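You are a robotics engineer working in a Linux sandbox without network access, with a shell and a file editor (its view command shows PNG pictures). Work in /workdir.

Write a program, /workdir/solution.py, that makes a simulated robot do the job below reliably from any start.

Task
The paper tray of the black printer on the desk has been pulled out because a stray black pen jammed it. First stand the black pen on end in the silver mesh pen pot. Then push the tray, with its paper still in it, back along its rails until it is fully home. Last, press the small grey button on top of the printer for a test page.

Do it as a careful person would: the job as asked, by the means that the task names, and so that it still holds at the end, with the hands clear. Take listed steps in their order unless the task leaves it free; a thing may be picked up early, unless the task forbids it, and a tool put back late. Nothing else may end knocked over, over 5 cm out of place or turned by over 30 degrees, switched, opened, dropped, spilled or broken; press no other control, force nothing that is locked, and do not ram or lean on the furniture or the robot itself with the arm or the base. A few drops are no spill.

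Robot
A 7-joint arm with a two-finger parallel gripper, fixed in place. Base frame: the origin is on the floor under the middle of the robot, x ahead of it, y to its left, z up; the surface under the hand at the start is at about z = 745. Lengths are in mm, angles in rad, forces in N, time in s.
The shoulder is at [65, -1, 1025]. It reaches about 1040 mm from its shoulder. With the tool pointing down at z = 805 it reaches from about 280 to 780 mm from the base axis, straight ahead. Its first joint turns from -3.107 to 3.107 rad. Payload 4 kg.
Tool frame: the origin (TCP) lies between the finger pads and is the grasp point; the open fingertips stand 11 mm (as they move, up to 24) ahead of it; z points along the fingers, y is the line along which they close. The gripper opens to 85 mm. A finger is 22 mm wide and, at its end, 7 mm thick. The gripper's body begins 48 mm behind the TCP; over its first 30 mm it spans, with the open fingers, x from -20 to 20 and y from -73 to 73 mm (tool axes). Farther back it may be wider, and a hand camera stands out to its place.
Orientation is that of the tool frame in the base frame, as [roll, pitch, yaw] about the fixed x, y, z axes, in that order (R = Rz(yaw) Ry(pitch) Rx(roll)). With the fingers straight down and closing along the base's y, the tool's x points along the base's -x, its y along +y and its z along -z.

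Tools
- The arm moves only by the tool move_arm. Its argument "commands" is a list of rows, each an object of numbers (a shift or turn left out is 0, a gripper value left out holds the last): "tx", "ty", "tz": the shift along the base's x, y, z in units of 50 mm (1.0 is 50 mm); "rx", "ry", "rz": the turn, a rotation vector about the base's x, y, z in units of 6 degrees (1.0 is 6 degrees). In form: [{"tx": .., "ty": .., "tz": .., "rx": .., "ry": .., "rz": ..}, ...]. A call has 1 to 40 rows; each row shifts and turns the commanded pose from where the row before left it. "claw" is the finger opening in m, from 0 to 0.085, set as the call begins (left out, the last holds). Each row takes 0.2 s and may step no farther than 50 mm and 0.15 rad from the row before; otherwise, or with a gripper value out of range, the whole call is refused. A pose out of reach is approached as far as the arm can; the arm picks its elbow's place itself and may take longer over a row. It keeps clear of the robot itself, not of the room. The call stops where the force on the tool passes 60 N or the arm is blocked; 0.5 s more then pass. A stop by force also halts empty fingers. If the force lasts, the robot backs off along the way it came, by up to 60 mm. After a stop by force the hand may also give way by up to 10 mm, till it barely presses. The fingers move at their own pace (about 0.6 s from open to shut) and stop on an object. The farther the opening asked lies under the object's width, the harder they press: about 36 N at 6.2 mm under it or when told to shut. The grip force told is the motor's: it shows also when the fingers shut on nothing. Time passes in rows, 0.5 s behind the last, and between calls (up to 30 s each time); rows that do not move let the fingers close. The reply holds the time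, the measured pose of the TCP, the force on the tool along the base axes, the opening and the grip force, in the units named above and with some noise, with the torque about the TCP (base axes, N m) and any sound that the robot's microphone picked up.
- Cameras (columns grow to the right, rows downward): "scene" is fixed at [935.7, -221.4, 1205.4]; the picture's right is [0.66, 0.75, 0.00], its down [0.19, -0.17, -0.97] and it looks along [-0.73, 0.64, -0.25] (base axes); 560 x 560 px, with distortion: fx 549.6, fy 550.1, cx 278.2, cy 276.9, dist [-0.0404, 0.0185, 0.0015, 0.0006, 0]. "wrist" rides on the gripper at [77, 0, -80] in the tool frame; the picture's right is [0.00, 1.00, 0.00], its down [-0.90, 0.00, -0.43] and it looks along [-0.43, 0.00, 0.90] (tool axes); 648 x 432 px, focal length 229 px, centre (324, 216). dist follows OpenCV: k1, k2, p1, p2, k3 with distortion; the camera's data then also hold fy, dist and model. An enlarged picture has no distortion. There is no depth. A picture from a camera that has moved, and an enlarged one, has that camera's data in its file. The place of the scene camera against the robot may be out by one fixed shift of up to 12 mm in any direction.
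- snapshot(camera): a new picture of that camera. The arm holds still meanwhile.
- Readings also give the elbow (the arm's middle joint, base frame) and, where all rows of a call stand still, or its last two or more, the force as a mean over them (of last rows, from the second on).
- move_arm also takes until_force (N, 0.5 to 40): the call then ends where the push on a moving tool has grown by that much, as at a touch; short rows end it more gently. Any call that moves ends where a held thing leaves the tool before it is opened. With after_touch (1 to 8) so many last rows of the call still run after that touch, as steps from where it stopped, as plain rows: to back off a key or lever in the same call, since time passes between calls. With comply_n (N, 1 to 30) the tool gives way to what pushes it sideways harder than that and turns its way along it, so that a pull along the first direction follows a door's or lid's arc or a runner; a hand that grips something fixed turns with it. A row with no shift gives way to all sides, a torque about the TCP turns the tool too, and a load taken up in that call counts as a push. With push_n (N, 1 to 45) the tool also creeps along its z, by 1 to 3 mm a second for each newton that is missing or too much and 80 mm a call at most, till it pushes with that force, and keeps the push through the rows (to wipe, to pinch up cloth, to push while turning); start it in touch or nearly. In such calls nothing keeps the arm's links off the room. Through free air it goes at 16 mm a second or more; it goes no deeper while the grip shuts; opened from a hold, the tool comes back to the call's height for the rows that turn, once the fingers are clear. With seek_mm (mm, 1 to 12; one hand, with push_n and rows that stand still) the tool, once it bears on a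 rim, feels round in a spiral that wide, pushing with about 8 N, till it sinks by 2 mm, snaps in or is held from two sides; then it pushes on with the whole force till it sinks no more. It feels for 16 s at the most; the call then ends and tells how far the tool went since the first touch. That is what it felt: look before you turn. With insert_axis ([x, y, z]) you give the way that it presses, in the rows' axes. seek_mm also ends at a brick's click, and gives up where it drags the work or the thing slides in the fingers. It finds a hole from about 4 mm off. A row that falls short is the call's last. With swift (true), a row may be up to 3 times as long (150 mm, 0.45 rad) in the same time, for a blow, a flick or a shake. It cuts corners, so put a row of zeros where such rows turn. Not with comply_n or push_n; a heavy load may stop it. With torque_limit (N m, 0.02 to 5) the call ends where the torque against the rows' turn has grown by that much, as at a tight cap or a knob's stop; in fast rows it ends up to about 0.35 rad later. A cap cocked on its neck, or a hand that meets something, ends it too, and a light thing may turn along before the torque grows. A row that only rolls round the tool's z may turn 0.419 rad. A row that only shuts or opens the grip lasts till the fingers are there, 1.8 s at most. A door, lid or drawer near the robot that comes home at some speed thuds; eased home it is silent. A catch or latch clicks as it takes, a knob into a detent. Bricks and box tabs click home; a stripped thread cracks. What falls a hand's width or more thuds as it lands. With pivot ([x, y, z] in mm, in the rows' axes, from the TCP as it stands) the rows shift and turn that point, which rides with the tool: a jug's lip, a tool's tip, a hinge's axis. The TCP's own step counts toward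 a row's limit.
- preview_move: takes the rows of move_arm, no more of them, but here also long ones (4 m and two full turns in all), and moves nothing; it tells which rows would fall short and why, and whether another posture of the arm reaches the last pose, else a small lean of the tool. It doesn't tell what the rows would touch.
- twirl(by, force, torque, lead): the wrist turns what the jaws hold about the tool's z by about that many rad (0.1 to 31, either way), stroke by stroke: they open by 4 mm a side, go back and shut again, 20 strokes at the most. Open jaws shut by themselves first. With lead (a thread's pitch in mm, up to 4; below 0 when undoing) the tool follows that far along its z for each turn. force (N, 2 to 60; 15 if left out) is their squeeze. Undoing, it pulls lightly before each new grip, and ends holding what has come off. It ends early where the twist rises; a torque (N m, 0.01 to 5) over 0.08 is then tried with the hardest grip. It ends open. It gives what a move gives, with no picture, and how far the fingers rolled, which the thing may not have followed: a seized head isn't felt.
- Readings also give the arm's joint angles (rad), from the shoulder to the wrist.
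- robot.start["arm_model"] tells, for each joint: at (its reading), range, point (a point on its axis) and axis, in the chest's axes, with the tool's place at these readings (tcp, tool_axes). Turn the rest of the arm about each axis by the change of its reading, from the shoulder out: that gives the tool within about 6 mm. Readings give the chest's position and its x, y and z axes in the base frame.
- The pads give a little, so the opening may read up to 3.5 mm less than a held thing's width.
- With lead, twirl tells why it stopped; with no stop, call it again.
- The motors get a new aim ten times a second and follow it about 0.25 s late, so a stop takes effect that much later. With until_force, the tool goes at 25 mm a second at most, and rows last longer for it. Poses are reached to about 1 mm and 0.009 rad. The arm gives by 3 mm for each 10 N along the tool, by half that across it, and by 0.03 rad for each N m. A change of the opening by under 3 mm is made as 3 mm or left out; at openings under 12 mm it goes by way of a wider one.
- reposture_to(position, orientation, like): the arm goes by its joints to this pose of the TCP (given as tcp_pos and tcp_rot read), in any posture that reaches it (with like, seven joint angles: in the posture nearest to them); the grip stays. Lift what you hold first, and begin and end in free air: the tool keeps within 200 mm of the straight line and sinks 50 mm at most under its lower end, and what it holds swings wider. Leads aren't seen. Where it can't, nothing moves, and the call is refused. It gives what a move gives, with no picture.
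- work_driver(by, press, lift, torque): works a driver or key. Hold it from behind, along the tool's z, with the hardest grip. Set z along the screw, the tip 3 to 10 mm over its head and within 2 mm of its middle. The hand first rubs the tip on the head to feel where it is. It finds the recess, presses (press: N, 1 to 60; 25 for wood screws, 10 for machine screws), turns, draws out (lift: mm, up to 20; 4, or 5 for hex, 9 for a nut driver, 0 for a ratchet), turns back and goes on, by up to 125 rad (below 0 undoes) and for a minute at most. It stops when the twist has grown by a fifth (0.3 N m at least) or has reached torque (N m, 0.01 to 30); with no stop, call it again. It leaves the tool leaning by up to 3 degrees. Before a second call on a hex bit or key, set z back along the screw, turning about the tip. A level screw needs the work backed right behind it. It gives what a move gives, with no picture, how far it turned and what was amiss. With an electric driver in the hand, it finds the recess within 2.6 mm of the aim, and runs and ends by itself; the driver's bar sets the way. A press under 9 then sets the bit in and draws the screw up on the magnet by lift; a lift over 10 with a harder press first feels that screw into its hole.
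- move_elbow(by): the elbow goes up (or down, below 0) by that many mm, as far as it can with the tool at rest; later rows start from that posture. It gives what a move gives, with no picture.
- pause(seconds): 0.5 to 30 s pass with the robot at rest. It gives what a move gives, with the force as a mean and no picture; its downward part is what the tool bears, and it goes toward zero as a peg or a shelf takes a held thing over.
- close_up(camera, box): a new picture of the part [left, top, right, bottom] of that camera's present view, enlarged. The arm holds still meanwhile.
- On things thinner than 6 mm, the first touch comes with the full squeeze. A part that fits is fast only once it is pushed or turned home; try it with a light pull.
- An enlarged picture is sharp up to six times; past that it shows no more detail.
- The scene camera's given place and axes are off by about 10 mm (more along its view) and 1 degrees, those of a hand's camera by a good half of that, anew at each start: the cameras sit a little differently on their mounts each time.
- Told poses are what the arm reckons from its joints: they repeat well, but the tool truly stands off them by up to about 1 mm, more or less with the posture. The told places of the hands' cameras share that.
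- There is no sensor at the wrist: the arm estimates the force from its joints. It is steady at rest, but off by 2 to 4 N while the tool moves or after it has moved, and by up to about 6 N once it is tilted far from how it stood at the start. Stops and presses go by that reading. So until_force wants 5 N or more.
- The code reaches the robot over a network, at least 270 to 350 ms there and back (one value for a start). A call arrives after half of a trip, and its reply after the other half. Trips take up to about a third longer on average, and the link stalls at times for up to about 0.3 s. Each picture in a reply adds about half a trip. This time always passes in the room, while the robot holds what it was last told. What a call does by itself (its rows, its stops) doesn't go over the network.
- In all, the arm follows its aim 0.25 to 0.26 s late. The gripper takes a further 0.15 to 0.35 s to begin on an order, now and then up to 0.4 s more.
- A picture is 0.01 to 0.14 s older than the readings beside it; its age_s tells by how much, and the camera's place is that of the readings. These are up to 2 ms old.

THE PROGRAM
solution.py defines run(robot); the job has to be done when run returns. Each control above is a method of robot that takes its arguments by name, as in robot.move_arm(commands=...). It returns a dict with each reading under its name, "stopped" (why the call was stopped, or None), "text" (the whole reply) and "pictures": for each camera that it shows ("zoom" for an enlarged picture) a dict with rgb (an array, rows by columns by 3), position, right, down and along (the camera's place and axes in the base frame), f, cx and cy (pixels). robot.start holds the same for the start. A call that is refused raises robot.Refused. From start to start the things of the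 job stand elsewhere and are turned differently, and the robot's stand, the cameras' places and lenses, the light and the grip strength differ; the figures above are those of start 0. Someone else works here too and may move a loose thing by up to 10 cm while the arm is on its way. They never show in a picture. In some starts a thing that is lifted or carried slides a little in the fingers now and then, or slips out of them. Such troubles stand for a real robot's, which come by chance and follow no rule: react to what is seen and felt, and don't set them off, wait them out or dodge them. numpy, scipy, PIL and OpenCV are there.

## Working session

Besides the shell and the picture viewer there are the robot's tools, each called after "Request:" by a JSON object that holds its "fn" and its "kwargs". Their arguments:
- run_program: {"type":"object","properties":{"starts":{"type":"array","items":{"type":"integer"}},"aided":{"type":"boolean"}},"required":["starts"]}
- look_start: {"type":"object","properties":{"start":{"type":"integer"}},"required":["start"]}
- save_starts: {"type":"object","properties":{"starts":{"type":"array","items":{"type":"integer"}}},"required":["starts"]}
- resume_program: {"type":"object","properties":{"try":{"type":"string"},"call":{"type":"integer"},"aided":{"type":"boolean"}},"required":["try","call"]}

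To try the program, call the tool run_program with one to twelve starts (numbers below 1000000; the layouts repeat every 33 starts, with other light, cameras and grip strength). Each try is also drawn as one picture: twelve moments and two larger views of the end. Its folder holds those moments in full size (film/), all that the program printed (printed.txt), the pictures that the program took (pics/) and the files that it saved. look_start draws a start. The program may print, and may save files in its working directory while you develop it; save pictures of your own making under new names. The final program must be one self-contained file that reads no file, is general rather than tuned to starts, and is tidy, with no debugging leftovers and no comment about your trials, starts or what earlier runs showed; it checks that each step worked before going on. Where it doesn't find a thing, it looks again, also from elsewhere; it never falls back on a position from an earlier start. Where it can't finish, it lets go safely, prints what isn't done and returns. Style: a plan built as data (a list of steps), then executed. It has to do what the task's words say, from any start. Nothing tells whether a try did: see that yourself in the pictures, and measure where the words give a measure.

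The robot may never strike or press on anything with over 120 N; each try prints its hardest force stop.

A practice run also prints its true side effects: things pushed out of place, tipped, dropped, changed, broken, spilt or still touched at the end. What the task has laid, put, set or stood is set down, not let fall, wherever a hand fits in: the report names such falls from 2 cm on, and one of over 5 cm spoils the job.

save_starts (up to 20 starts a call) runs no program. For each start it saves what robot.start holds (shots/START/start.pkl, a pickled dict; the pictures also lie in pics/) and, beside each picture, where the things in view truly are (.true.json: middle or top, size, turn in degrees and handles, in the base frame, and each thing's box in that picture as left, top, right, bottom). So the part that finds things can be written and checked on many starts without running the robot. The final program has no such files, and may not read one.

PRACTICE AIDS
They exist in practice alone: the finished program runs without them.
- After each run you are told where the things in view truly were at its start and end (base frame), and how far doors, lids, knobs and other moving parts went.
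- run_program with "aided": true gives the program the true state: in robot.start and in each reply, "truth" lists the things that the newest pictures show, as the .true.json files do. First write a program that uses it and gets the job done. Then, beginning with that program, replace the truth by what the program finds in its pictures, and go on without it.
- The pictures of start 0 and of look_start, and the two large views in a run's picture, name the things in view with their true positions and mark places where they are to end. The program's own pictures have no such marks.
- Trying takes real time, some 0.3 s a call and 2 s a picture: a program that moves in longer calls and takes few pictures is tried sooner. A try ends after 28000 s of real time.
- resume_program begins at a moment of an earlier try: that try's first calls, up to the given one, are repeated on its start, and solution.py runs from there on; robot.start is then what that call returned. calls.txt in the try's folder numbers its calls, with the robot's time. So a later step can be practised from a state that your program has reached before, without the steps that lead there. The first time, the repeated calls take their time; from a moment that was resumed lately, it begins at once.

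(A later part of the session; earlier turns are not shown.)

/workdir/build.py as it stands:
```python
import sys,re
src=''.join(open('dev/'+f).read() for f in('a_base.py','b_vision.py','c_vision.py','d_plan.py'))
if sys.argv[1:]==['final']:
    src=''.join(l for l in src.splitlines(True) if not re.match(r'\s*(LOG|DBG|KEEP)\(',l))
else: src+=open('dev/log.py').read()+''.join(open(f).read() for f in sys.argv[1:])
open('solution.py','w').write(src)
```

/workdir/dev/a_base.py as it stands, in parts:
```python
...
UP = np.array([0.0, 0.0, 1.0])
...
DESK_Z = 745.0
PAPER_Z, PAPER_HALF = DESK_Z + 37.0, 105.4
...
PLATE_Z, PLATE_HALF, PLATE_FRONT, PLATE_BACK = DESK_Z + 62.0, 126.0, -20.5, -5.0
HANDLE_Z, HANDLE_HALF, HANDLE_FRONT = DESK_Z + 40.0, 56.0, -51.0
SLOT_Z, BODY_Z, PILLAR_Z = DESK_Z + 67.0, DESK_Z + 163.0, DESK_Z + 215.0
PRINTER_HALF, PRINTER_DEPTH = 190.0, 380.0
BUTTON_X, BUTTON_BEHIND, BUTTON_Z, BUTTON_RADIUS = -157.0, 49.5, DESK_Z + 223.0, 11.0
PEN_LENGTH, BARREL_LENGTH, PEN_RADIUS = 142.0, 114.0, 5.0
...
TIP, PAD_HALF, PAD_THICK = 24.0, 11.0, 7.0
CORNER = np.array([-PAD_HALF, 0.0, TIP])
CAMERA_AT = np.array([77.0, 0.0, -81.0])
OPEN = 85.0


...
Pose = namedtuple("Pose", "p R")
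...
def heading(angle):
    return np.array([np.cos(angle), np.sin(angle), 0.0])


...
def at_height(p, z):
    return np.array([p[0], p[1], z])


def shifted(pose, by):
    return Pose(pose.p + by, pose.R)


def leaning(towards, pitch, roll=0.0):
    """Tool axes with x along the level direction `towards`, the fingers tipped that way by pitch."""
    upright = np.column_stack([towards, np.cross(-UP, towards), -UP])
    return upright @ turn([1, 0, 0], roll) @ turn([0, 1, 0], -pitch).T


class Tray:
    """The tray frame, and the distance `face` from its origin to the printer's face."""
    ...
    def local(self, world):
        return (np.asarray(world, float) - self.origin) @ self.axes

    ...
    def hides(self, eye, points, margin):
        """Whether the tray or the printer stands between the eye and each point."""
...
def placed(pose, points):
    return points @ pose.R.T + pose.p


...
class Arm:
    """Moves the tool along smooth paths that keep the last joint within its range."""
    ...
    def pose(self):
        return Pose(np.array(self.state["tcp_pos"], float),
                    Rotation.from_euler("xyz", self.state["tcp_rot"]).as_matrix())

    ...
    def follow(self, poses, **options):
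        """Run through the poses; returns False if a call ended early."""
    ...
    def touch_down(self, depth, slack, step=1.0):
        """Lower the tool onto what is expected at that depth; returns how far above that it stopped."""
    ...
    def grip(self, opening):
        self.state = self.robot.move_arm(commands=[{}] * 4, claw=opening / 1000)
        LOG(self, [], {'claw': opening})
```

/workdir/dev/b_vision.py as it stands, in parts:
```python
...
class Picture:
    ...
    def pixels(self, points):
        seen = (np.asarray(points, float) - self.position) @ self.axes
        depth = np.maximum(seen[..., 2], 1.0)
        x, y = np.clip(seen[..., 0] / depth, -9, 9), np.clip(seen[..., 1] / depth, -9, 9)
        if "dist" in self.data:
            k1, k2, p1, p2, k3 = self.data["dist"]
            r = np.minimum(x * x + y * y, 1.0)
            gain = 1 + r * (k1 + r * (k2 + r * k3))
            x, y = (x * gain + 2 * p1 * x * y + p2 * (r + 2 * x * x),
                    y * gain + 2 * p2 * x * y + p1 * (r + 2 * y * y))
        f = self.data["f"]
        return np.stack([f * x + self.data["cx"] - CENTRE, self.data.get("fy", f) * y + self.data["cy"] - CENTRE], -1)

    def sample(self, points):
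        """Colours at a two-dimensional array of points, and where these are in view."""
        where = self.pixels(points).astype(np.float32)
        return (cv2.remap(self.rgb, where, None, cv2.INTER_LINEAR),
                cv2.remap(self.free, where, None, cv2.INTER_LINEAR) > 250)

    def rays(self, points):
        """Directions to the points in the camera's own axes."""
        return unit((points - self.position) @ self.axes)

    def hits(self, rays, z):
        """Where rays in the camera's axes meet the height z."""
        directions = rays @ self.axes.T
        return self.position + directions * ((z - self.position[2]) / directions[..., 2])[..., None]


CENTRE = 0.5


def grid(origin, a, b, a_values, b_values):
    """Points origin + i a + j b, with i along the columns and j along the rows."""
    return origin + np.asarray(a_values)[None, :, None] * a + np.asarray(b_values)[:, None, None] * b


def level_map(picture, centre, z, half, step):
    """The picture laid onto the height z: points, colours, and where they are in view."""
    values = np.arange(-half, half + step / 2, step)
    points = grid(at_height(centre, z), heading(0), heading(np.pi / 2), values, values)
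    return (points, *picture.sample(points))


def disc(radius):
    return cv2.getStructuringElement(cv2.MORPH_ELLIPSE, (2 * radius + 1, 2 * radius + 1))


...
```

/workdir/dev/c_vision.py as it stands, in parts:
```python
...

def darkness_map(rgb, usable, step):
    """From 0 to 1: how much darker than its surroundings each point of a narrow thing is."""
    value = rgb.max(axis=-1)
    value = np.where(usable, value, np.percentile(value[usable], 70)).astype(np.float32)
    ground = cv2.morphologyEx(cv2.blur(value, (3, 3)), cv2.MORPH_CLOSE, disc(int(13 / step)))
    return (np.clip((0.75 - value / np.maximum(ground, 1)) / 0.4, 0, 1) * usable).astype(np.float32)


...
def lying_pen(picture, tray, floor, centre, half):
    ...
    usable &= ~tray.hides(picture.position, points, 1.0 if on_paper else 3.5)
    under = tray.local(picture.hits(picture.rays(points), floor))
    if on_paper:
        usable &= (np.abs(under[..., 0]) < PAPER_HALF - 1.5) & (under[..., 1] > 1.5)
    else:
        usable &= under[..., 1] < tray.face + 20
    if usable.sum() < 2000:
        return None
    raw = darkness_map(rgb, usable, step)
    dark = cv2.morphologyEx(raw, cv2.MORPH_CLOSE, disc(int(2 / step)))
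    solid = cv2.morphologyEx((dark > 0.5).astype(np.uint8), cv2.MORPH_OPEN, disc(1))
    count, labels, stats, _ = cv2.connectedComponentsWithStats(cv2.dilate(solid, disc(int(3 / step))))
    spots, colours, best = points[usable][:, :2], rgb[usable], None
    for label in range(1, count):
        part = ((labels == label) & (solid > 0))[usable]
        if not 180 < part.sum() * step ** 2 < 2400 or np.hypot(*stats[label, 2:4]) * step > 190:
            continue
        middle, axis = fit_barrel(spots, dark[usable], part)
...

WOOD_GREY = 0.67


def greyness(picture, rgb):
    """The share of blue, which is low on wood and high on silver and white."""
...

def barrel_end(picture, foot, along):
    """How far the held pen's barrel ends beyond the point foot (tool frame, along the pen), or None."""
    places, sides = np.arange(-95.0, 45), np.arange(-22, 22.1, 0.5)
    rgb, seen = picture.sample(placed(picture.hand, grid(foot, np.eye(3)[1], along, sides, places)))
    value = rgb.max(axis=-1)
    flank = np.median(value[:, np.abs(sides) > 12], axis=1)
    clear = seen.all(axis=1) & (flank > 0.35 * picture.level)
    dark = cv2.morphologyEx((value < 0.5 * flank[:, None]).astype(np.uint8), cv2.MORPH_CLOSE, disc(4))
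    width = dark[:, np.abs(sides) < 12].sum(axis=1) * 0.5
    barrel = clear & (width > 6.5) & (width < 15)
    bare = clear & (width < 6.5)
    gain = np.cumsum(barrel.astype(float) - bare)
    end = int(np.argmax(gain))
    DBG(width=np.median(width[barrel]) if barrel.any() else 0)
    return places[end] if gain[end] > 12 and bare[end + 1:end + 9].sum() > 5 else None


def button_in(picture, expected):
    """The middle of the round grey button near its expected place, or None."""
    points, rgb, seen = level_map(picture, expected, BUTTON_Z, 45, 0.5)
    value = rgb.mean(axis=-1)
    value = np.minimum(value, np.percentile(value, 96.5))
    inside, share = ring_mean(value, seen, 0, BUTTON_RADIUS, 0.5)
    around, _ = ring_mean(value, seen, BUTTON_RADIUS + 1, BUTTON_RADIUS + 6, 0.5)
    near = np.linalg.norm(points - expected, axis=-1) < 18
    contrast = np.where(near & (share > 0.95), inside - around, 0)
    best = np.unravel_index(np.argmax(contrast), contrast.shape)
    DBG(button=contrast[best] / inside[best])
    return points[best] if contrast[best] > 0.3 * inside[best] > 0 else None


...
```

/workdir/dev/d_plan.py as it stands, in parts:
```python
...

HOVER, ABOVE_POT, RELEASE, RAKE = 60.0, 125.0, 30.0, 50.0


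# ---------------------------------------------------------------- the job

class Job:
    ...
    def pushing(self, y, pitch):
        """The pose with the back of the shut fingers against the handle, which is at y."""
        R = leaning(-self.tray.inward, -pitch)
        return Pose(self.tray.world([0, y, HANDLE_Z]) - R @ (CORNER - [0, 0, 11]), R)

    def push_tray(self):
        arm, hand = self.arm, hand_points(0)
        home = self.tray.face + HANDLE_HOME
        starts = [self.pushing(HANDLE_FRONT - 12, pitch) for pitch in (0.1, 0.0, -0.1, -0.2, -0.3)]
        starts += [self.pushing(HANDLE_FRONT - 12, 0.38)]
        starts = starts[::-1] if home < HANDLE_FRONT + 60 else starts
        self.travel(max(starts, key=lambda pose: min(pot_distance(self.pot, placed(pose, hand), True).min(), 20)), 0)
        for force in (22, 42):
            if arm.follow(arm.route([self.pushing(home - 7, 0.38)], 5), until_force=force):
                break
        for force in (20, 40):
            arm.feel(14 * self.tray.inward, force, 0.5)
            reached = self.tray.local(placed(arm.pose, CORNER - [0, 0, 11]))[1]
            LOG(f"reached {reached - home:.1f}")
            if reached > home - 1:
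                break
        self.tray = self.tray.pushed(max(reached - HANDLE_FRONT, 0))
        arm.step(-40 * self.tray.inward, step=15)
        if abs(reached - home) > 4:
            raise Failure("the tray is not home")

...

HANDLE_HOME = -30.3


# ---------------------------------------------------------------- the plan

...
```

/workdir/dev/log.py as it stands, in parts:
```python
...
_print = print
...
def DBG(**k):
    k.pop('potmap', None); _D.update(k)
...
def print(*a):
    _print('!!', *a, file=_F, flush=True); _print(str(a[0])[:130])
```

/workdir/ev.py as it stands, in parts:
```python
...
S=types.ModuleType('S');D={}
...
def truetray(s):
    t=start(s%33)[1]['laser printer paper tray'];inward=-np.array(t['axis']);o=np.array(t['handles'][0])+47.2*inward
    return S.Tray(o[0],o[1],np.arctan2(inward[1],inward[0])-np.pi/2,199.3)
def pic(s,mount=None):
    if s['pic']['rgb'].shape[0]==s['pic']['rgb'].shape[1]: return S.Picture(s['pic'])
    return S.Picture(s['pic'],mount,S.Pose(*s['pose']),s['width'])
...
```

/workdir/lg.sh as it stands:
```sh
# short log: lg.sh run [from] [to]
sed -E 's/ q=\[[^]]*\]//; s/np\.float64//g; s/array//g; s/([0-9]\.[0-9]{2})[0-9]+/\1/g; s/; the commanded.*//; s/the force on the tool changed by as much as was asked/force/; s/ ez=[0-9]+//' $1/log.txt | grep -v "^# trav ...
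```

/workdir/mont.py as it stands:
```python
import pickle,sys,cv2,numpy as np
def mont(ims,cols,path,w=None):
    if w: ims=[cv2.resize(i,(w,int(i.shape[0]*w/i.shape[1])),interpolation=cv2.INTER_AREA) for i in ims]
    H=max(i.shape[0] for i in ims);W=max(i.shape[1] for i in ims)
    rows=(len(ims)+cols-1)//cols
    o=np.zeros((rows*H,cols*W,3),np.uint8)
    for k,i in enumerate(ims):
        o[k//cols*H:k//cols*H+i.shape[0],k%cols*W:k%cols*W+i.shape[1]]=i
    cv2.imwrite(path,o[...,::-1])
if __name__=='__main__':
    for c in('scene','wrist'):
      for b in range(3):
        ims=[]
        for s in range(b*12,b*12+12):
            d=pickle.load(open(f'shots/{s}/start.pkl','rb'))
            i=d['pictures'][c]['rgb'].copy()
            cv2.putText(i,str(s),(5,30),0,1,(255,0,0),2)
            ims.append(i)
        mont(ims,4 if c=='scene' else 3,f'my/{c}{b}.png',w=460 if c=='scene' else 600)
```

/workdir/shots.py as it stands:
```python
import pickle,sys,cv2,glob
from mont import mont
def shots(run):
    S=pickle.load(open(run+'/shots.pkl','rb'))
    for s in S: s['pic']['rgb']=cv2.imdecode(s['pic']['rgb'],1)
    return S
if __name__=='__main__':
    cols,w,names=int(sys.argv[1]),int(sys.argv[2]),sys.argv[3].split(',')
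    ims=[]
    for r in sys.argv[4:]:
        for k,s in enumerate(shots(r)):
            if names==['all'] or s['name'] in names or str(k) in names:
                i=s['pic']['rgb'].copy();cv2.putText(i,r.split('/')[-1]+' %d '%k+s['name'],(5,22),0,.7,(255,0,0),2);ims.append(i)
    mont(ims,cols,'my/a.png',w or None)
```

```bash
cd /workdir && sed -n 30,48p runs/009_start2/calls.txt | cut -c1-200; bash lg.sh runs/009_start2 "pen Pen" "zzzz" | head -70
```

```text
30 77.3 s move_arm
31 79.5 s move_arm
32 82.0 s move_arm
33 82.4 s snapshot
34 85.4 s move_arm
35 85.7 s snapshot
36 87.8 s move_arm
37 92.4 s move_arm
38 93.4 s move_arm
39 95.5 s move_arm
40 97.2 s move_arm
41 99.9 s move_arm
42 100.3 s snapshot
43 103.6 s move_arm
44 104.7 s move_arm
45 105.0 s snapshot
46 107.0 s move_arm
47 111.6 s move_arm
48 112.7 s move_arm
# pen Pen(centre=([383.95, 545.80, 787.        ]), axis=([-0.54 ,  0.84,  0.        ]), floor=782.0) local [ -7.  69. 787.] {'pen': [1.0, 0.98, 1.0]}
# grasp open 28 along [ 0.91 -0.    0.42] length 116.0 z [-0.23  0.36 -0.91] 
  t=34.4 n=16 {'claw': 0.02} p=[408.7, 507.9, 868.6] F=[0.3, 0.5, -0.5] w=27.6 g=0.1 
@ 7 pick_pen w=27.6 pen [385.0, 541.0, 787.0] -58.0 0 pot [350.0, 200.0, 794.0]
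# seen Pen(centre=([383.91, 545.37, 787.        ]), axis=([-0.54,  0.84,  0.        ]), floor=782.0) {'pen': [1.0, 0.98, 1.0]}
  t=36.7 n=4 {} p=[408.7, 506.8, 822.9] F=[1.4, -0.3, -0.5] w=27.6 g=0.1 
  t=41.3 n=20 {'until_force': 5} p=[408.9, 507.0, 808.6] F=[0.9, -0.9, 0.8] w=27.6 g=0.1 {'stopped': 'stopped in row 18: force
# off -0.2 above -0.3 
  t=42.4 n=1 {} p=[408.9, 506.9, 809.3] F=[1.1, -0.2, -0.2] w=27.6 g=0.0 
  t=44.6 n=0 {'claw': 0} p=[409.0, 506.9, 809.4] F=[1.2, -0.3, -0.2] w=9.2 g=29.1 
  t=46.9 n=7 {} p=[409.0, 507.5, 870.2] F=[0.4, 0.5, -0.4] w=9.2 g=28.8 
@ 8 _run_code_<module> w=9.2 pen [385.0, 542.0, 848.0] -57.0 0 inhand along -3.3 side -1.5 out 0.5 tilt exp -0 pot [350.0, 200.0, 794.0]
  t=50.3 n=10 {} p=[409.7, 357.3, 869.4] F=[1.5, 1.6, -0.2] w=9.2 g=28.6 
@ 9 _run_code_<module> w=9.2 pen [386.0, 392.0, 847.0] -57.0 0 inhand along -3.3 side -1.0 out 0.7 tilt exp -0 pot [350.0, 200.0, 794.0]
  t=59.7 n=40 {} p=[375.0, 459.2, 869.7] F=[0.5, 0.5, -0.4] w=9.2 g=28.6 
  t=65.9 n=27 {} p=[351.5, 526.5, 869.9] F=[-0.5, 1.4, -0.1] w=9.2 g=28.3 
  t=67.0 n=1 {} p=[352.0, 528.2, 869.2] F=[0.1, 0.9, -0.3] w=9.2 g=29.0 
  t=74.2 n=34 {'until_force': 5} p=[352.0, 528.7, 809.9] F=[-1.1, 1.5, 0.4] w=9.2 g=28.8 {'stopped': 'stopped in row 32: force
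  t=75.2 n=1 {} p=[352.0, 528.3, 810.9] F=[-1.2, 1.3, 0.1] w=9.2 g=29.0 
  t=77.3 n=0 {'claw': 30.0} p=[352.0, 528.5, 810.9] F=[-0.9, 1.1, 0.1] w=30.4 g=0.0 
  t=79.5 n=7 {} p=[351.7, 528.7, 871.2] F=[0.1, 0.7, -0.1] w=30.4 g=0.1 
  t=82.0 n=8 {} p=[323.0, 522.8, 986.7] F=[0.0, 0.7, -0.9] w=30.4 g=0.1 
@ 10 find_pen w=30.4 pen [388.0, 551.0, 787.0] -150.0 0 pot [350.0, 200.0, 794.0]
# pen Pen(centre=([391.93, 552.39, 787.        ]), axis=([0.86, 0.50, 0.        ]), floor=782.0) local [  1.  76. 787.] {'pen': [0.32, 0.67, 1.0]}
# grasp open 28 along [ 0.91 -0.    0.42] length 116.0 z [ 0.37  0.21 -0.91] 
  t=85.4 n=8 {'claw': 0.02} p=[353.3, 530.0, 868.5] F=[-0.7, 0.7, -0.7] w=27.2 g=0.0 
@ 11 pick_pen w=27.2 pen [388.0, 551.0, 787.0] -150.0 0 pot [350.0, 200.0, 794.0]
# seen Pen(centre=([390.91, 551.80 , 787.        ]), axis=([0.86, 0.49 , 0.        ]), floor=782.0) {'pen': [1.0, 0.88, 1.0]}
  t=87.8 n=4 {} p=[352.3, 529.6, 822.6] F=[-0.7, 1.1, -0.8] w=27.2 g=0.1 
  t=92.4 n=20 {'until_force': 5} p=[352.0, 529.7, 808.6] F=[0.1, 1.3, -0.2] w=27.2 g=0.1 {'stopped': 'stopped in row 19: force
# off -0.4 above 0.0 
  t=93.4 n=1 {} p=[352.1, 530.0, 810.0] F=[-0.2, 1.1, -0.4] w=27.2 g=0.1 
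  t=95.5 n=0 {'claw': 0} p=[352.1, 530.0, 810.1] F=[-0.2, 1.1, -0.5] w=9.2 g=29.1 
  t=97.2 n=7 {} p=[352.2, 530.1, 850.7] F=[-1.3, 0.7, -1.4] w=0.0 g=21.6 {'stopped': 'stopped in row 6: the held thing left the tool
# the arm stopped early (stopped in row 6: the held thing left the tool
  t=99.9 n=8 {} p=[323.0, 524.6, 987.9] F=[0.7, 0.5, -1.5] w=0.0 g=22.0 
@ 12 find_pen w=0.0 pen [384.0, 550.0, 787.0] -150.0 0 pot [350.0, 200.0, 794.0]
# pen Pen(centre=([388.25, 551.45, 787.        ]), axis=([0.85 , 0.51, 0.        ]), floor=782.0) local [ -2.  75. 787.] {'pen': [0.36, 0.59, 0.0]}
# grasp open 28 along [ 0.91 -0.    0.42] length 116.0 z [ 0.36  0.22 -0.91] 
  t=103.6 n=8 {'claw': 0.02} p=[348.7, 529.4, 868.1] F=[-0.4, 0.7, -0.4] w=28.0 g=0.1 
  t=104.7 n=1 {} p=[349.7, 527.5, 868.9] F=[-0.6, 0.8, 0.4] w=28.0 g=0.0 
@ 13 pick_pen w=28.0 pen [384.0, 550.0, 787.0] -150.0 0 pot [350.0, 200.0, 794.0]
# seen Pen(centre=([387.49, 550.89, 787.        ]), axis=([0.86, 0.50, 0.        ]), floor=782.0) {'pen': [1.0, 0.87, 1.0]}
  t=107.0 n=4 {} p=[350.1, 528.4, 822.4] F=[0.6, 2.3, 0.9] w=28.0 g=0.0 
  t=111.6 n=20 {'until_force': 5} p=[349.0, 529.1, 809.1] F=[-1.2, 1.4, 0.8] w=28.0 g=0.6 {'stopped': 'stopped in row 18: force
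# off -0.3 above 0.7 
  t=112.7 n=1 {} p=[349.2, 528.9, 810.0] F=[-0.8, 1.6, -0.3] w=28.0 g=0.0 
  t=114.9 n=0 {'claw': 0} p=[349.2, 528.9, 809.9] F=[-0.8, 1.7, -0.5] w=9.2 g=28.9 
  t=117.5 n=7 {} p=[349.5, 528.5, 870.1] F=[-0.1, 1.6, -0.9] w=0.0 g=23.1 {'stopped': 'stopped in row 7: the held thing left the tool
# the arm stopped early (stopped in row 7: the held thing left the tool
  t=118.4 n=8 {} p=[349.4, 528.6, 870.1] F=[0.1, 1.9, -0.8] w=0.0 g=23.0 {'stopped': 'stopped in row 1: the held thing left the tool
# the arm stopped early (stopped in row 1: the held thing left the tool
  t=120.9 n=8 {} p=[322.9, 522.4, 986.3] F=[-0.7, 0.2, -0.9] w=0.0 g=23.7 
@ 14 find_pen w=0.0 pen [378.0, 548.0, 787.0] -149.0 0 pot [350.0, 200.0, 794.0]
# pen Pen(centre=([382.00, 549.30 , 787.        ]), axis=([0.85, 0.52, 0.        ]), floor=782.0) local [ -9.  73. 787.] {'pen': [0.15, 0.72, 1.0]}
# grasp open 28 along [ 0.97 -0.    0.26] length 116.0 z [ 0.22  0.13 -0.97] 
  t=124.4 n=7 {'claw': 0.02} p=[348.1, 528.8, 867.9] F=[-0.4, 0.5, -1.7] w=28.0 g=0.0 
@ 15 pick_pen w=28.0 pen [378.0, 548.0, 787.0] -149.0 0 pot [350.0, 200.0, 794.0]
# seen Pen(centre=([380.69, 548.64, 787.        ]), axis=([0.85, 0.52, 0.        ]), floor=782.0) {'pen': [0.9, 0.95, 1.0]}
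  t=126.9 n=4 {} p=[346.4, 527.8, 822.9] F=[-0.1, 0.9, 0.5] w=28.0 g=0.0 
  t=131.6 n=20 {'until_force': 5} p=[346.4, 528.5, 808.3] F=[0.6, 0.5, 0.3] w=28.0 g=0.2 {'stopped': 'stopped in row 19: force
# off -0.1 above -0.6 
  t=132.7 n=1 {} p=[346.6, 528.4, 809.6] F=[-0.2, 0.6, -0.5] w=28.0 g=0.1 
  t=134.8 n=0 {'claw': 0} p=[346.6, 528.5, 809.5] F=[-0.1, 0.7, -0.4] w=9.6 g=28.4 
  t=136.9 n=7 {} p=[346.3, 528.3, 869.5] F=[0.5, 0.7, -0.9] w=0.0 g=23.5 {'stopped': 'stopped in row 7: the held thing left the tool
# the arm stopped early (stopped in row 7: the held thing left the tool
  t=139.0 n=6 {} p=[325.2, 510.8, 984.5] F=[-0.5, 1.1, -0.6] w=0.0 g=23.3 
@ 16 find_pen w=0.0 pen [373.0, 546.0, 787.0] -148.0 0 pot [350.0, 200.0, 794.0]
# pen Pen(centre=([377.00, 547.28, 787.        ]), axis=([0.84, 0.52, 0.        ]), floor=782.0) local [-14.  71. 787.] {'pen': [1.0, 0.84, 1.0]}
# grasp open 28 along [0.97 0.   0.26] length 116.0 z [ 0.22  0.14 -0.97] 
```

```bash
cd /workdir && cat > dev/x_lift.py <<'E'

def run(robot):
    arm = Arm.__new__(Arm); arm.robot = robot; arm.state = robot.start
    def pen():
        r = robot.snapshot(camera='wrist')
        return next(t for t in r['truth'] if t['name'] == 'pen')
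    out = []
    R0 = arm.pose.R
    for k in range(10):
        arm.grip(28)
        arm.follow([Pose(at_height(arm.pose.p, 860), arm.pose.R)])
        t = pen(); c = np.array(t['centre'], float); a = heading(np.radians(t['yaw']))
        a *= np.sign(a @ R0[:, 0])
        if k % 2 == 0:
            R = leaning(a, 0.0); p = at_height(c, 782 + 24)
        else:
            R = leaning(a, np.radians(25)); p = at_height(c - 45 * a, 782.5) - R @ CORNER
        arm.follow([Pose(p + 30 * UP, R)]); arm.follow([Pose(p + 10 * UP, R)])
        above = arm.touch_down(10, 6)
        arm.follow([shifted(arm.pose, 1.2 * UP)]); arm.grip(0)
        w = arm.width; z0 = arm.pose.p[2]
        arm.follow([shifted(arm.pose, 10 * i * UP) for i in range(1, 8)])
        z1 = arm.pose.p[2]
        arm.state = robot.pause(seconds=1.0)
        out.append(f"{'mid' if k % 2 == 0 else 'end'} w{w} up{z1 - z0:.0f} {'held' if arm.width > 5 else 'LOST'}")
        if arm.width > 5:
            arm.follow([shifted(arm.pose, -(z1 - z0 - 0.5) * i / 7 * UP) for i in range(1, 8)])
    _print(' | '.join(out))
E
python build.py dev/x_lift.py
```

```text
(no output)
```

Request:
{"fn": "resume_program", "kwargs": {"try": "009_start2", "call": 39, "aided": true}}

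```text
start 2: the program ran to its end; ended at 291 s after 108 calls; force stops 0; side effects: desk pen is still touched; picture: runs/011_start2/film.png
truly, at the start (base frame, mm): pen middle [385.0, 541.0, 787.0], turned -58.0 degrees; pen pot middle [350.0, 200.0, 794.0], turned 90.0 degrees; laser printer paper tray middle [390.0, 571.0, 774.0], slid to 220.0 (shut 0.0, open 246.0); laser printer print button middle [233.0, 725.0, 964.0], slid to -0.0 (shut 0.0, open 3.0)
truly, at the end (base frame, mm): pen middle [385.0, 559.0, 787.0], turned -156.0 degrees; pen pot middle [350.0, 200.0, 794.0], turned 90.0 degrees; laser printer paper tray middle [390.0, 571.0, 774.0], slid to 219.8 (shut 0.0, open 246.0); laser printer print button middle [233.0, 725.0, 964.0], slid to -0.0 (shut 0.0, open 3.0); stack of paper middle [390.0, 621.0, 776.0], turned 0.0 degrees; tape dispenser middle [100.0, 610.0, 781.0], turned 170.0 degrees; laser printer middle [390.0, 845.0, 852.0], turned 0.0 degrees; stapler arm middle [79.0, 750.0, 786.0], turned to -0.0 degrees (shut 0.0, open 9.0); stapler middle [80.0, 750.0, 761.0], turned 160.0 degrees; invoice middle [-50.0, 420.0, 746.0], turned 170.0 degrees
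truly, parts that move: laser printer paper tray slides from 0 (shut) to 246 (open) mm: 220 at the start, 219.8 to 220 on the way, 219.8 at the end; laser printer print button slides from 0 (shut) to 3 (open) mm: -0 at the start, -0 to -0 on the way, -0 at the end; stapler arm turns from 0 (shut) to 9 (open) degrees: -0 at the start, -0 to -0 on the way, -0 at the end
mid w10.0 up71 held | end w9.2 up70 held | mid w10.0 up63 LOST | end w9.2 up70 held | mid w9.6 up70 held | end w9.2 up70 held | mid w10.0 up70 held | end w9.2 up70 held | mid w10.0 up71 LOST | end w9.2 up70 held
```

```bash
cd /workdir && python shots.py 2 0 16,17,18,19 runs/009_start2 && bash lg.sh runs/009_start2 "@ 16" "zzzz" | head -30
```

```text
@ 16 find_pen w=0.0 pen [373.0, 546.0, 787.0] -148.0 0 pot [350.0, 200.0, 794.0]
# pen Pen(centre=([377.00, 547.28, 787.        ]), axis=([0.84, 0.52, 0.        ]), floor=782.0) local [-14.  71. 787.] {'pen': [1.0, 0.84, 1.0]}
# grasp open 28 along [0.97 0.   0.26] length 116.0 z [ 0.22  0.14 -0.97] 
  t=142.3 n=6 {'claw': 0.02} p=[342.9, 526.3, 867.9] F=[-0.4, 1.0, 0.3] w=28.0 g=0.2 
@ 17 pick_pen w=28.0 pen [373.0, 546.0, 787.0] -148.0 0 pot [350.0, 200.0, 794.0]
# seen Pen(centre=([346.51 , 689.22, 787.        ]), axis=([0.99, 0.01, 0.        ]), floor=782.0) {'pen': [0.96, 0.95, 1.0]}
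# the pen has moved 
  t=145.0 n=6 {} p=[325.3, 510.8, 985.3] F=[-0.3, 0.6, -0.1] w=28.0 g=0.0 
@ 18 find_pen w=28.0 pen [373.0, 546.0, 787.0] -148.0 0 pot [350.0, 200.0, 794.0]
# pen Pen(centre=([377.14, 547.35, 787.        ]), axis=([0.84, 0.52, 0.        ]), floor=782.0) local [-14.  71. 787.] {'pen': [1.0, 0.84, 1.0]}
# grasp open 28 along [0.97 0.   0.26] length 116.0 z [ 0.22  0.14 -0.97] 
  t=147.9 n=6 {'claw': 0.02} p=[342.7, 526.2, 867.3] F=[0.5, 0.5, 0.7] w=28.0 g=0.0 
@ 19 pick_pen w=28.0 pen [373.0, 546.0, 787.0] -148.0 0 pot [350.0, 200.0, 794.0]
# seen Pen(centre=([346.61, 689.19, 787.        ]), axis=([0.99, 0.01, 0.        ]), floor=782.0) {'pen': [0.98, 0.95, 1.0]}
# the pen has moved 
```

View /workdir/my/a.png

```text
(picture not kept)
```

```bash
cd /workdir && cat > e9.py <<'E'
from ev import *
sh=shots('runs/009_start2');s=sh[17]
p=pic(s,s['mount']);t=S.Tray(*s['tray']);print(s['tray'],truetray(2).values,s['mount'])
c=np.array([377,547,787.])
points,rgb,usable=S.level_map(p,c,787,150,1.0)
usable&=~t.hides(p.position,points,1.0)
under=t.local(p.hits(p.rays(points),782))
usable&=(np.abs(under[...,0])<S.PAPER_HALF-1.5)&(under[...,1]>1.5)
raw=S.darkness_map(rgb,usable,1.0)
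a=np.hstack([rgb[...,::-1]*(0.5+0.5*usable[...,None]),np.dstack([raw*255,usable*80,raw*255])]).astype(np.uint8)[::-1]
cv2.imwrite('my/a.png',cv2.resize(a,None,fx=2,fy=2))
print(t.local(p.position), t.local(np.array([346.5,689.2,787])))
E
python e9.py; cat e8.py
```

```text
[391.44 476.37   0.01 199.66] [390.  476.2   0.  199.3] [ 1.38  3.98 -5.08 -0.   -0.   -0.01]
[ -4.71  76.15 971.74] [-42.89 213.25 787.  ]
from ev import *
tr=lambda s,n:next((t for t in s['truth'] if t['name']==n),None)
f=lambda v:'None' if v is None else ','.join('%.1f'%x for x in np.ravel(v))
for r in sorted(glob.glob('runs/00[45]_*')):
    sh=shots(r);tt=truetray(sn(r));N={s['name']:s for s in sh};o=[r[-6:]]
    for names in(('tray0','tray1','tray2'),('tray0','tray1','tray2','hover')):
        P=[pic(N[n]) for n in names]
        t,m=S.fit_tray(P,S.rough_tray(P[0],tt.world([0,100,0])))
        o+=['| tray',f(tt.local(t.origin)[:2]),f((np.degrees(t.values[2]-tt.values[2])+180)%360-180),f(t.face)]
        for n in('tray1','hover'):
            s=N[n];pen=S.lying_pen(pic(s,m),t,782.,t.world([0,110,0]),170);q=tr(s,'pen');a=S.heading(np.radians(q['yaw']))
            e=pen.centre-q['centre'] if pen else None
            o+=[pen and f([e@a,e@np.cross(a,S.UP),np.degrees(np.arcsin(np.cross(a,pen.axis*np.sign(pen.axis@a))[2]))])]
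    o+=['fp',[n for n in('tray0','tray1','tray2','carry','stood','home') if n in N and S.lying_pen(pic(N[n],m),t,745.,t.world([0,-100,0]),450)]]
    print(*o)
```

View /workdir/my/a.png

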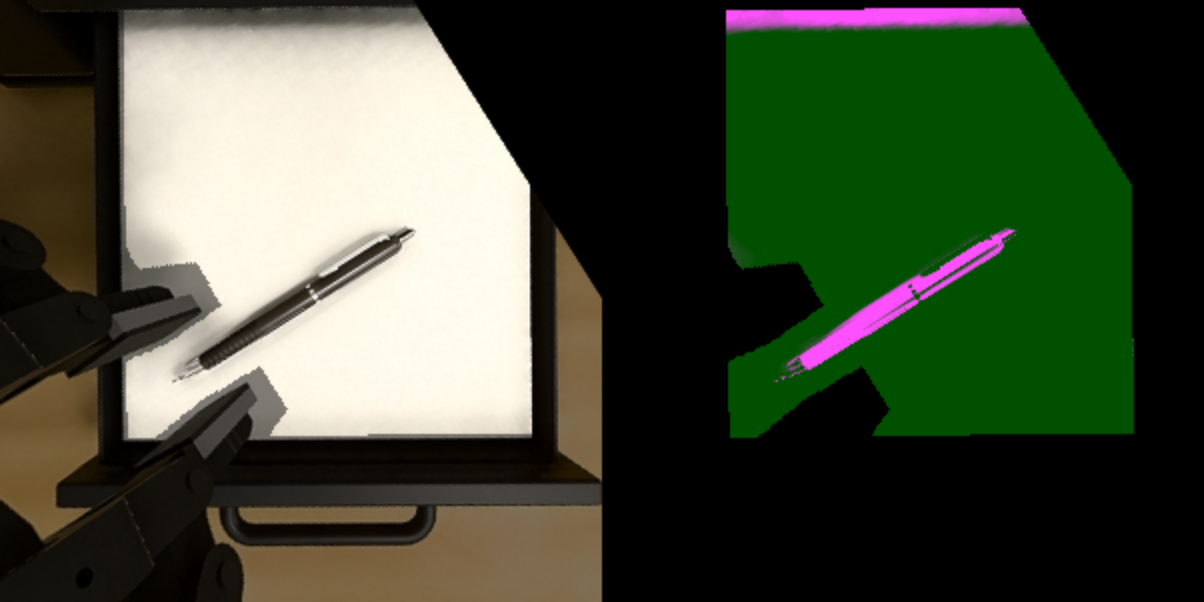

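```bash
cd /workdir && cp -r dev dev_bak1 && python - <<'E'
import re
def sub(f,a,b,n=1):
    s=open(f).read(); assert s.count(a)>=1,(f,a); assert n==0 or s.count(a)==n,(f,a,s.count(a)); open(f,'w').write(s.replace(a,b))
A,B,C,D=['dev/'+x for x in('a_base.py','b_vision.py','c_vision.py','d_plan.py')]
# constants
sub(B,'''CENTRE = 0.5


''','')
sub(C,'''WOOD_GREY = 0.67


''','')
sub(D,'''HOVER, ABOVE_POT, RELEASE, RAKE = 60.0, 125.0, 30.0, 50.0


''','')
sub(D,'''HANDLE_HOME = -30.3


''','')
sub(A,'''HANDLE_Z, HANDLE_HALF, HANDLE_FRONT = DESK_Z + 40.0, 56.0, -51.0
''','''HANDLE_Z, HANDLE_HALF, HANDLE_FRONT = DESK_Z + 40.0, 56.0, -51.0
HANDLE_HOME = -30.3  # the handle's front against the printer's face, with the tray home
''')
sub(A,'''CORNER = np.array([-PAD_HALF, 0.0, TIP])
''','''CORNER = np.array([-PAD_HALF, 0.0, TIP])  # the lowest point of fingers that are tipped forward
FINGER_BACK = CORNER - [0.0, 0.0, 11.0]  # where the fingers bear on the handle
''')
sub(A,'''OPEN = 85.0
''','''OPEN, RELEASE = 85.0, 30.0

# Lengths of moves.
HOVER, ABOVE_POT, RAKE = 60.0, 125.0, 50.0

# The greyness (see there) that parts the desk's wood from silver and white.
WOOD_GREY = 0.67
''')
sub(B,'''        f = self.data["f"]
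        return np.stack([f * x + self.data["cx"] - CENTRE, self.data.get("fy", f) * y + self.data["cy"] - CENTRE], -1)
''','''        f = self.data["f"]
        return np.stack([f * x + self.data["cx"], self.data.get("fy", f) * y + self.data["cy"]], -1) - 0.5
''')
sub(D,'R @ (CORNER - [0, 0, 11])','R @ FINGER_BACK')
sub(D,'placed(arm.pose, CORNER - [0, 0, 11])','placed(arm.pose, FINGER_BACK)')
# the lintel's shadow
sub(C,'''def darkness_map(rgb, usable, step):
    """From 0 to 1: how much darker than its surroundings each point of a narrow thing is."""
    value = rgb.max(axis=-1)
    value = np.where(usable, value, np.percentile(value[usable], 70)).astype(np.float32)
''','''def darkness_map(rgb, usable, shaded, step):
    """From 0 to 1: how much darker than its surroundings each point of a narrow thing is.

    What is not usable counts as bright surroundings, except where it is shaded.
    """
    value = rgb.max(axis=-1)
    value = np.where(usable | shaded, value, np.percentile(value[usable], 70)).astype(np.float32)
''')
sub(C,'''    raw = darkness_map(rgb, usable, step)
''','''    in_slot = (under[..., 1] > tray.face - 10) & (np.abs(under[..., 0]) < PAPER_HALF - 1.5)
    raw = darkness_map(rgb, usable, in_slot, step)
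''')
# the pen's seat
s=open(C).read()
a=s.index('def barrel_end');b=s.index('def button_in')
s=s[:a]+'''def pen_has_shifted(picture, foot, along):
    """Whether the held pen's barrel is seen to end well before or after where it should (tool frame)."""
    places, sides = np.arange(-45.0, 22), np.arange(-22, 22.1, 0.5)
    end = foot - along * (PEN_LENGTH - BARREL_LENGTH) / 2
    rgb, seen = picture.sample(placed(picture.hand, grid(end, np.eye(3)[1], along, sides, places)))
    value = rgb.max(axis=-1)
    flank = np.median(value[:, np.abs(sides) > 12], axis=1)
    clear = seen.all(axis=1) & (flank > 0.35 * picture.level)
    dark = cv2.morphologyEx((value < 0.5 * flank[:, None]).astype(np.uint8), cv2.MORPH_CLOSE, disc(4))
    width = dark[:, np.abs(sides) < 12].sum(axis=1) * 0.5
    missing, surplus = clear & (width < 4) & (places < -11), clear & (width > 7) & (width < 15) & (places > 7)
    DBG(missing=missing.sum(), surplus=surplus.sum(), clear=clear.mean(), end=places[np.argmax(np.cumsum(clear * (width - 6.5)))])
    return missing.sum() > 4 or surplus.sum() > 6


'''+s[b:]
open(C,'w').write(s)
E
grep -h "barrel end" runs/*/log.txt | cut -c1-80; cat t8.py
```

```text
# barrel end -15.0 {'width': 9.5}
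# barrel end -19.0 {'width': 9.0}
# barrel end -16.0 {'width': 10.0}
# barrel end -16.0 {'width': 9.0}
from ev import *
class R: pass
for s in range(33):
    d,T=start(s);r=R();r.start=d;j=S.Job(r);j.tray=truetray(s);j.pot=np.array(T['pen pot']['centre'])
    pen=S.Pen(np.array(T['pen']['centre']),S.heading(np.radians(T['pen']['yaw'])),782.)
    t0=time.time();G=sorted(S.grasps(j.arm,j.clearance,pen),key=lambda g:g[0]);t1=time.time()
    o=[s,len(G)]
    if G: g=G[0][1];o+=['%.1f'%G[0][0],g.opening,round(np.degrees(np.arcsin(g.along[2]))),g.length,g.grip.round(1)]
    if len(G)<4:
        K=sorted(S.rakes(j.arm,j.clearance,pen,j.tray.world([0,60,0])),key=lambda g:g[0]);o+=['rakes',len(K),'%.1f'%(time.time()-t1)]
        if K: p,pull=K[0][1];o+=['%.1f'%K[0][0],j.tray.local(p.p).round(),(p.R[:,2]@j.tray.axes).round(2),round(j.arm.spin(p),1),(pull@j.tray.axes).round()]
    print(*o)
```

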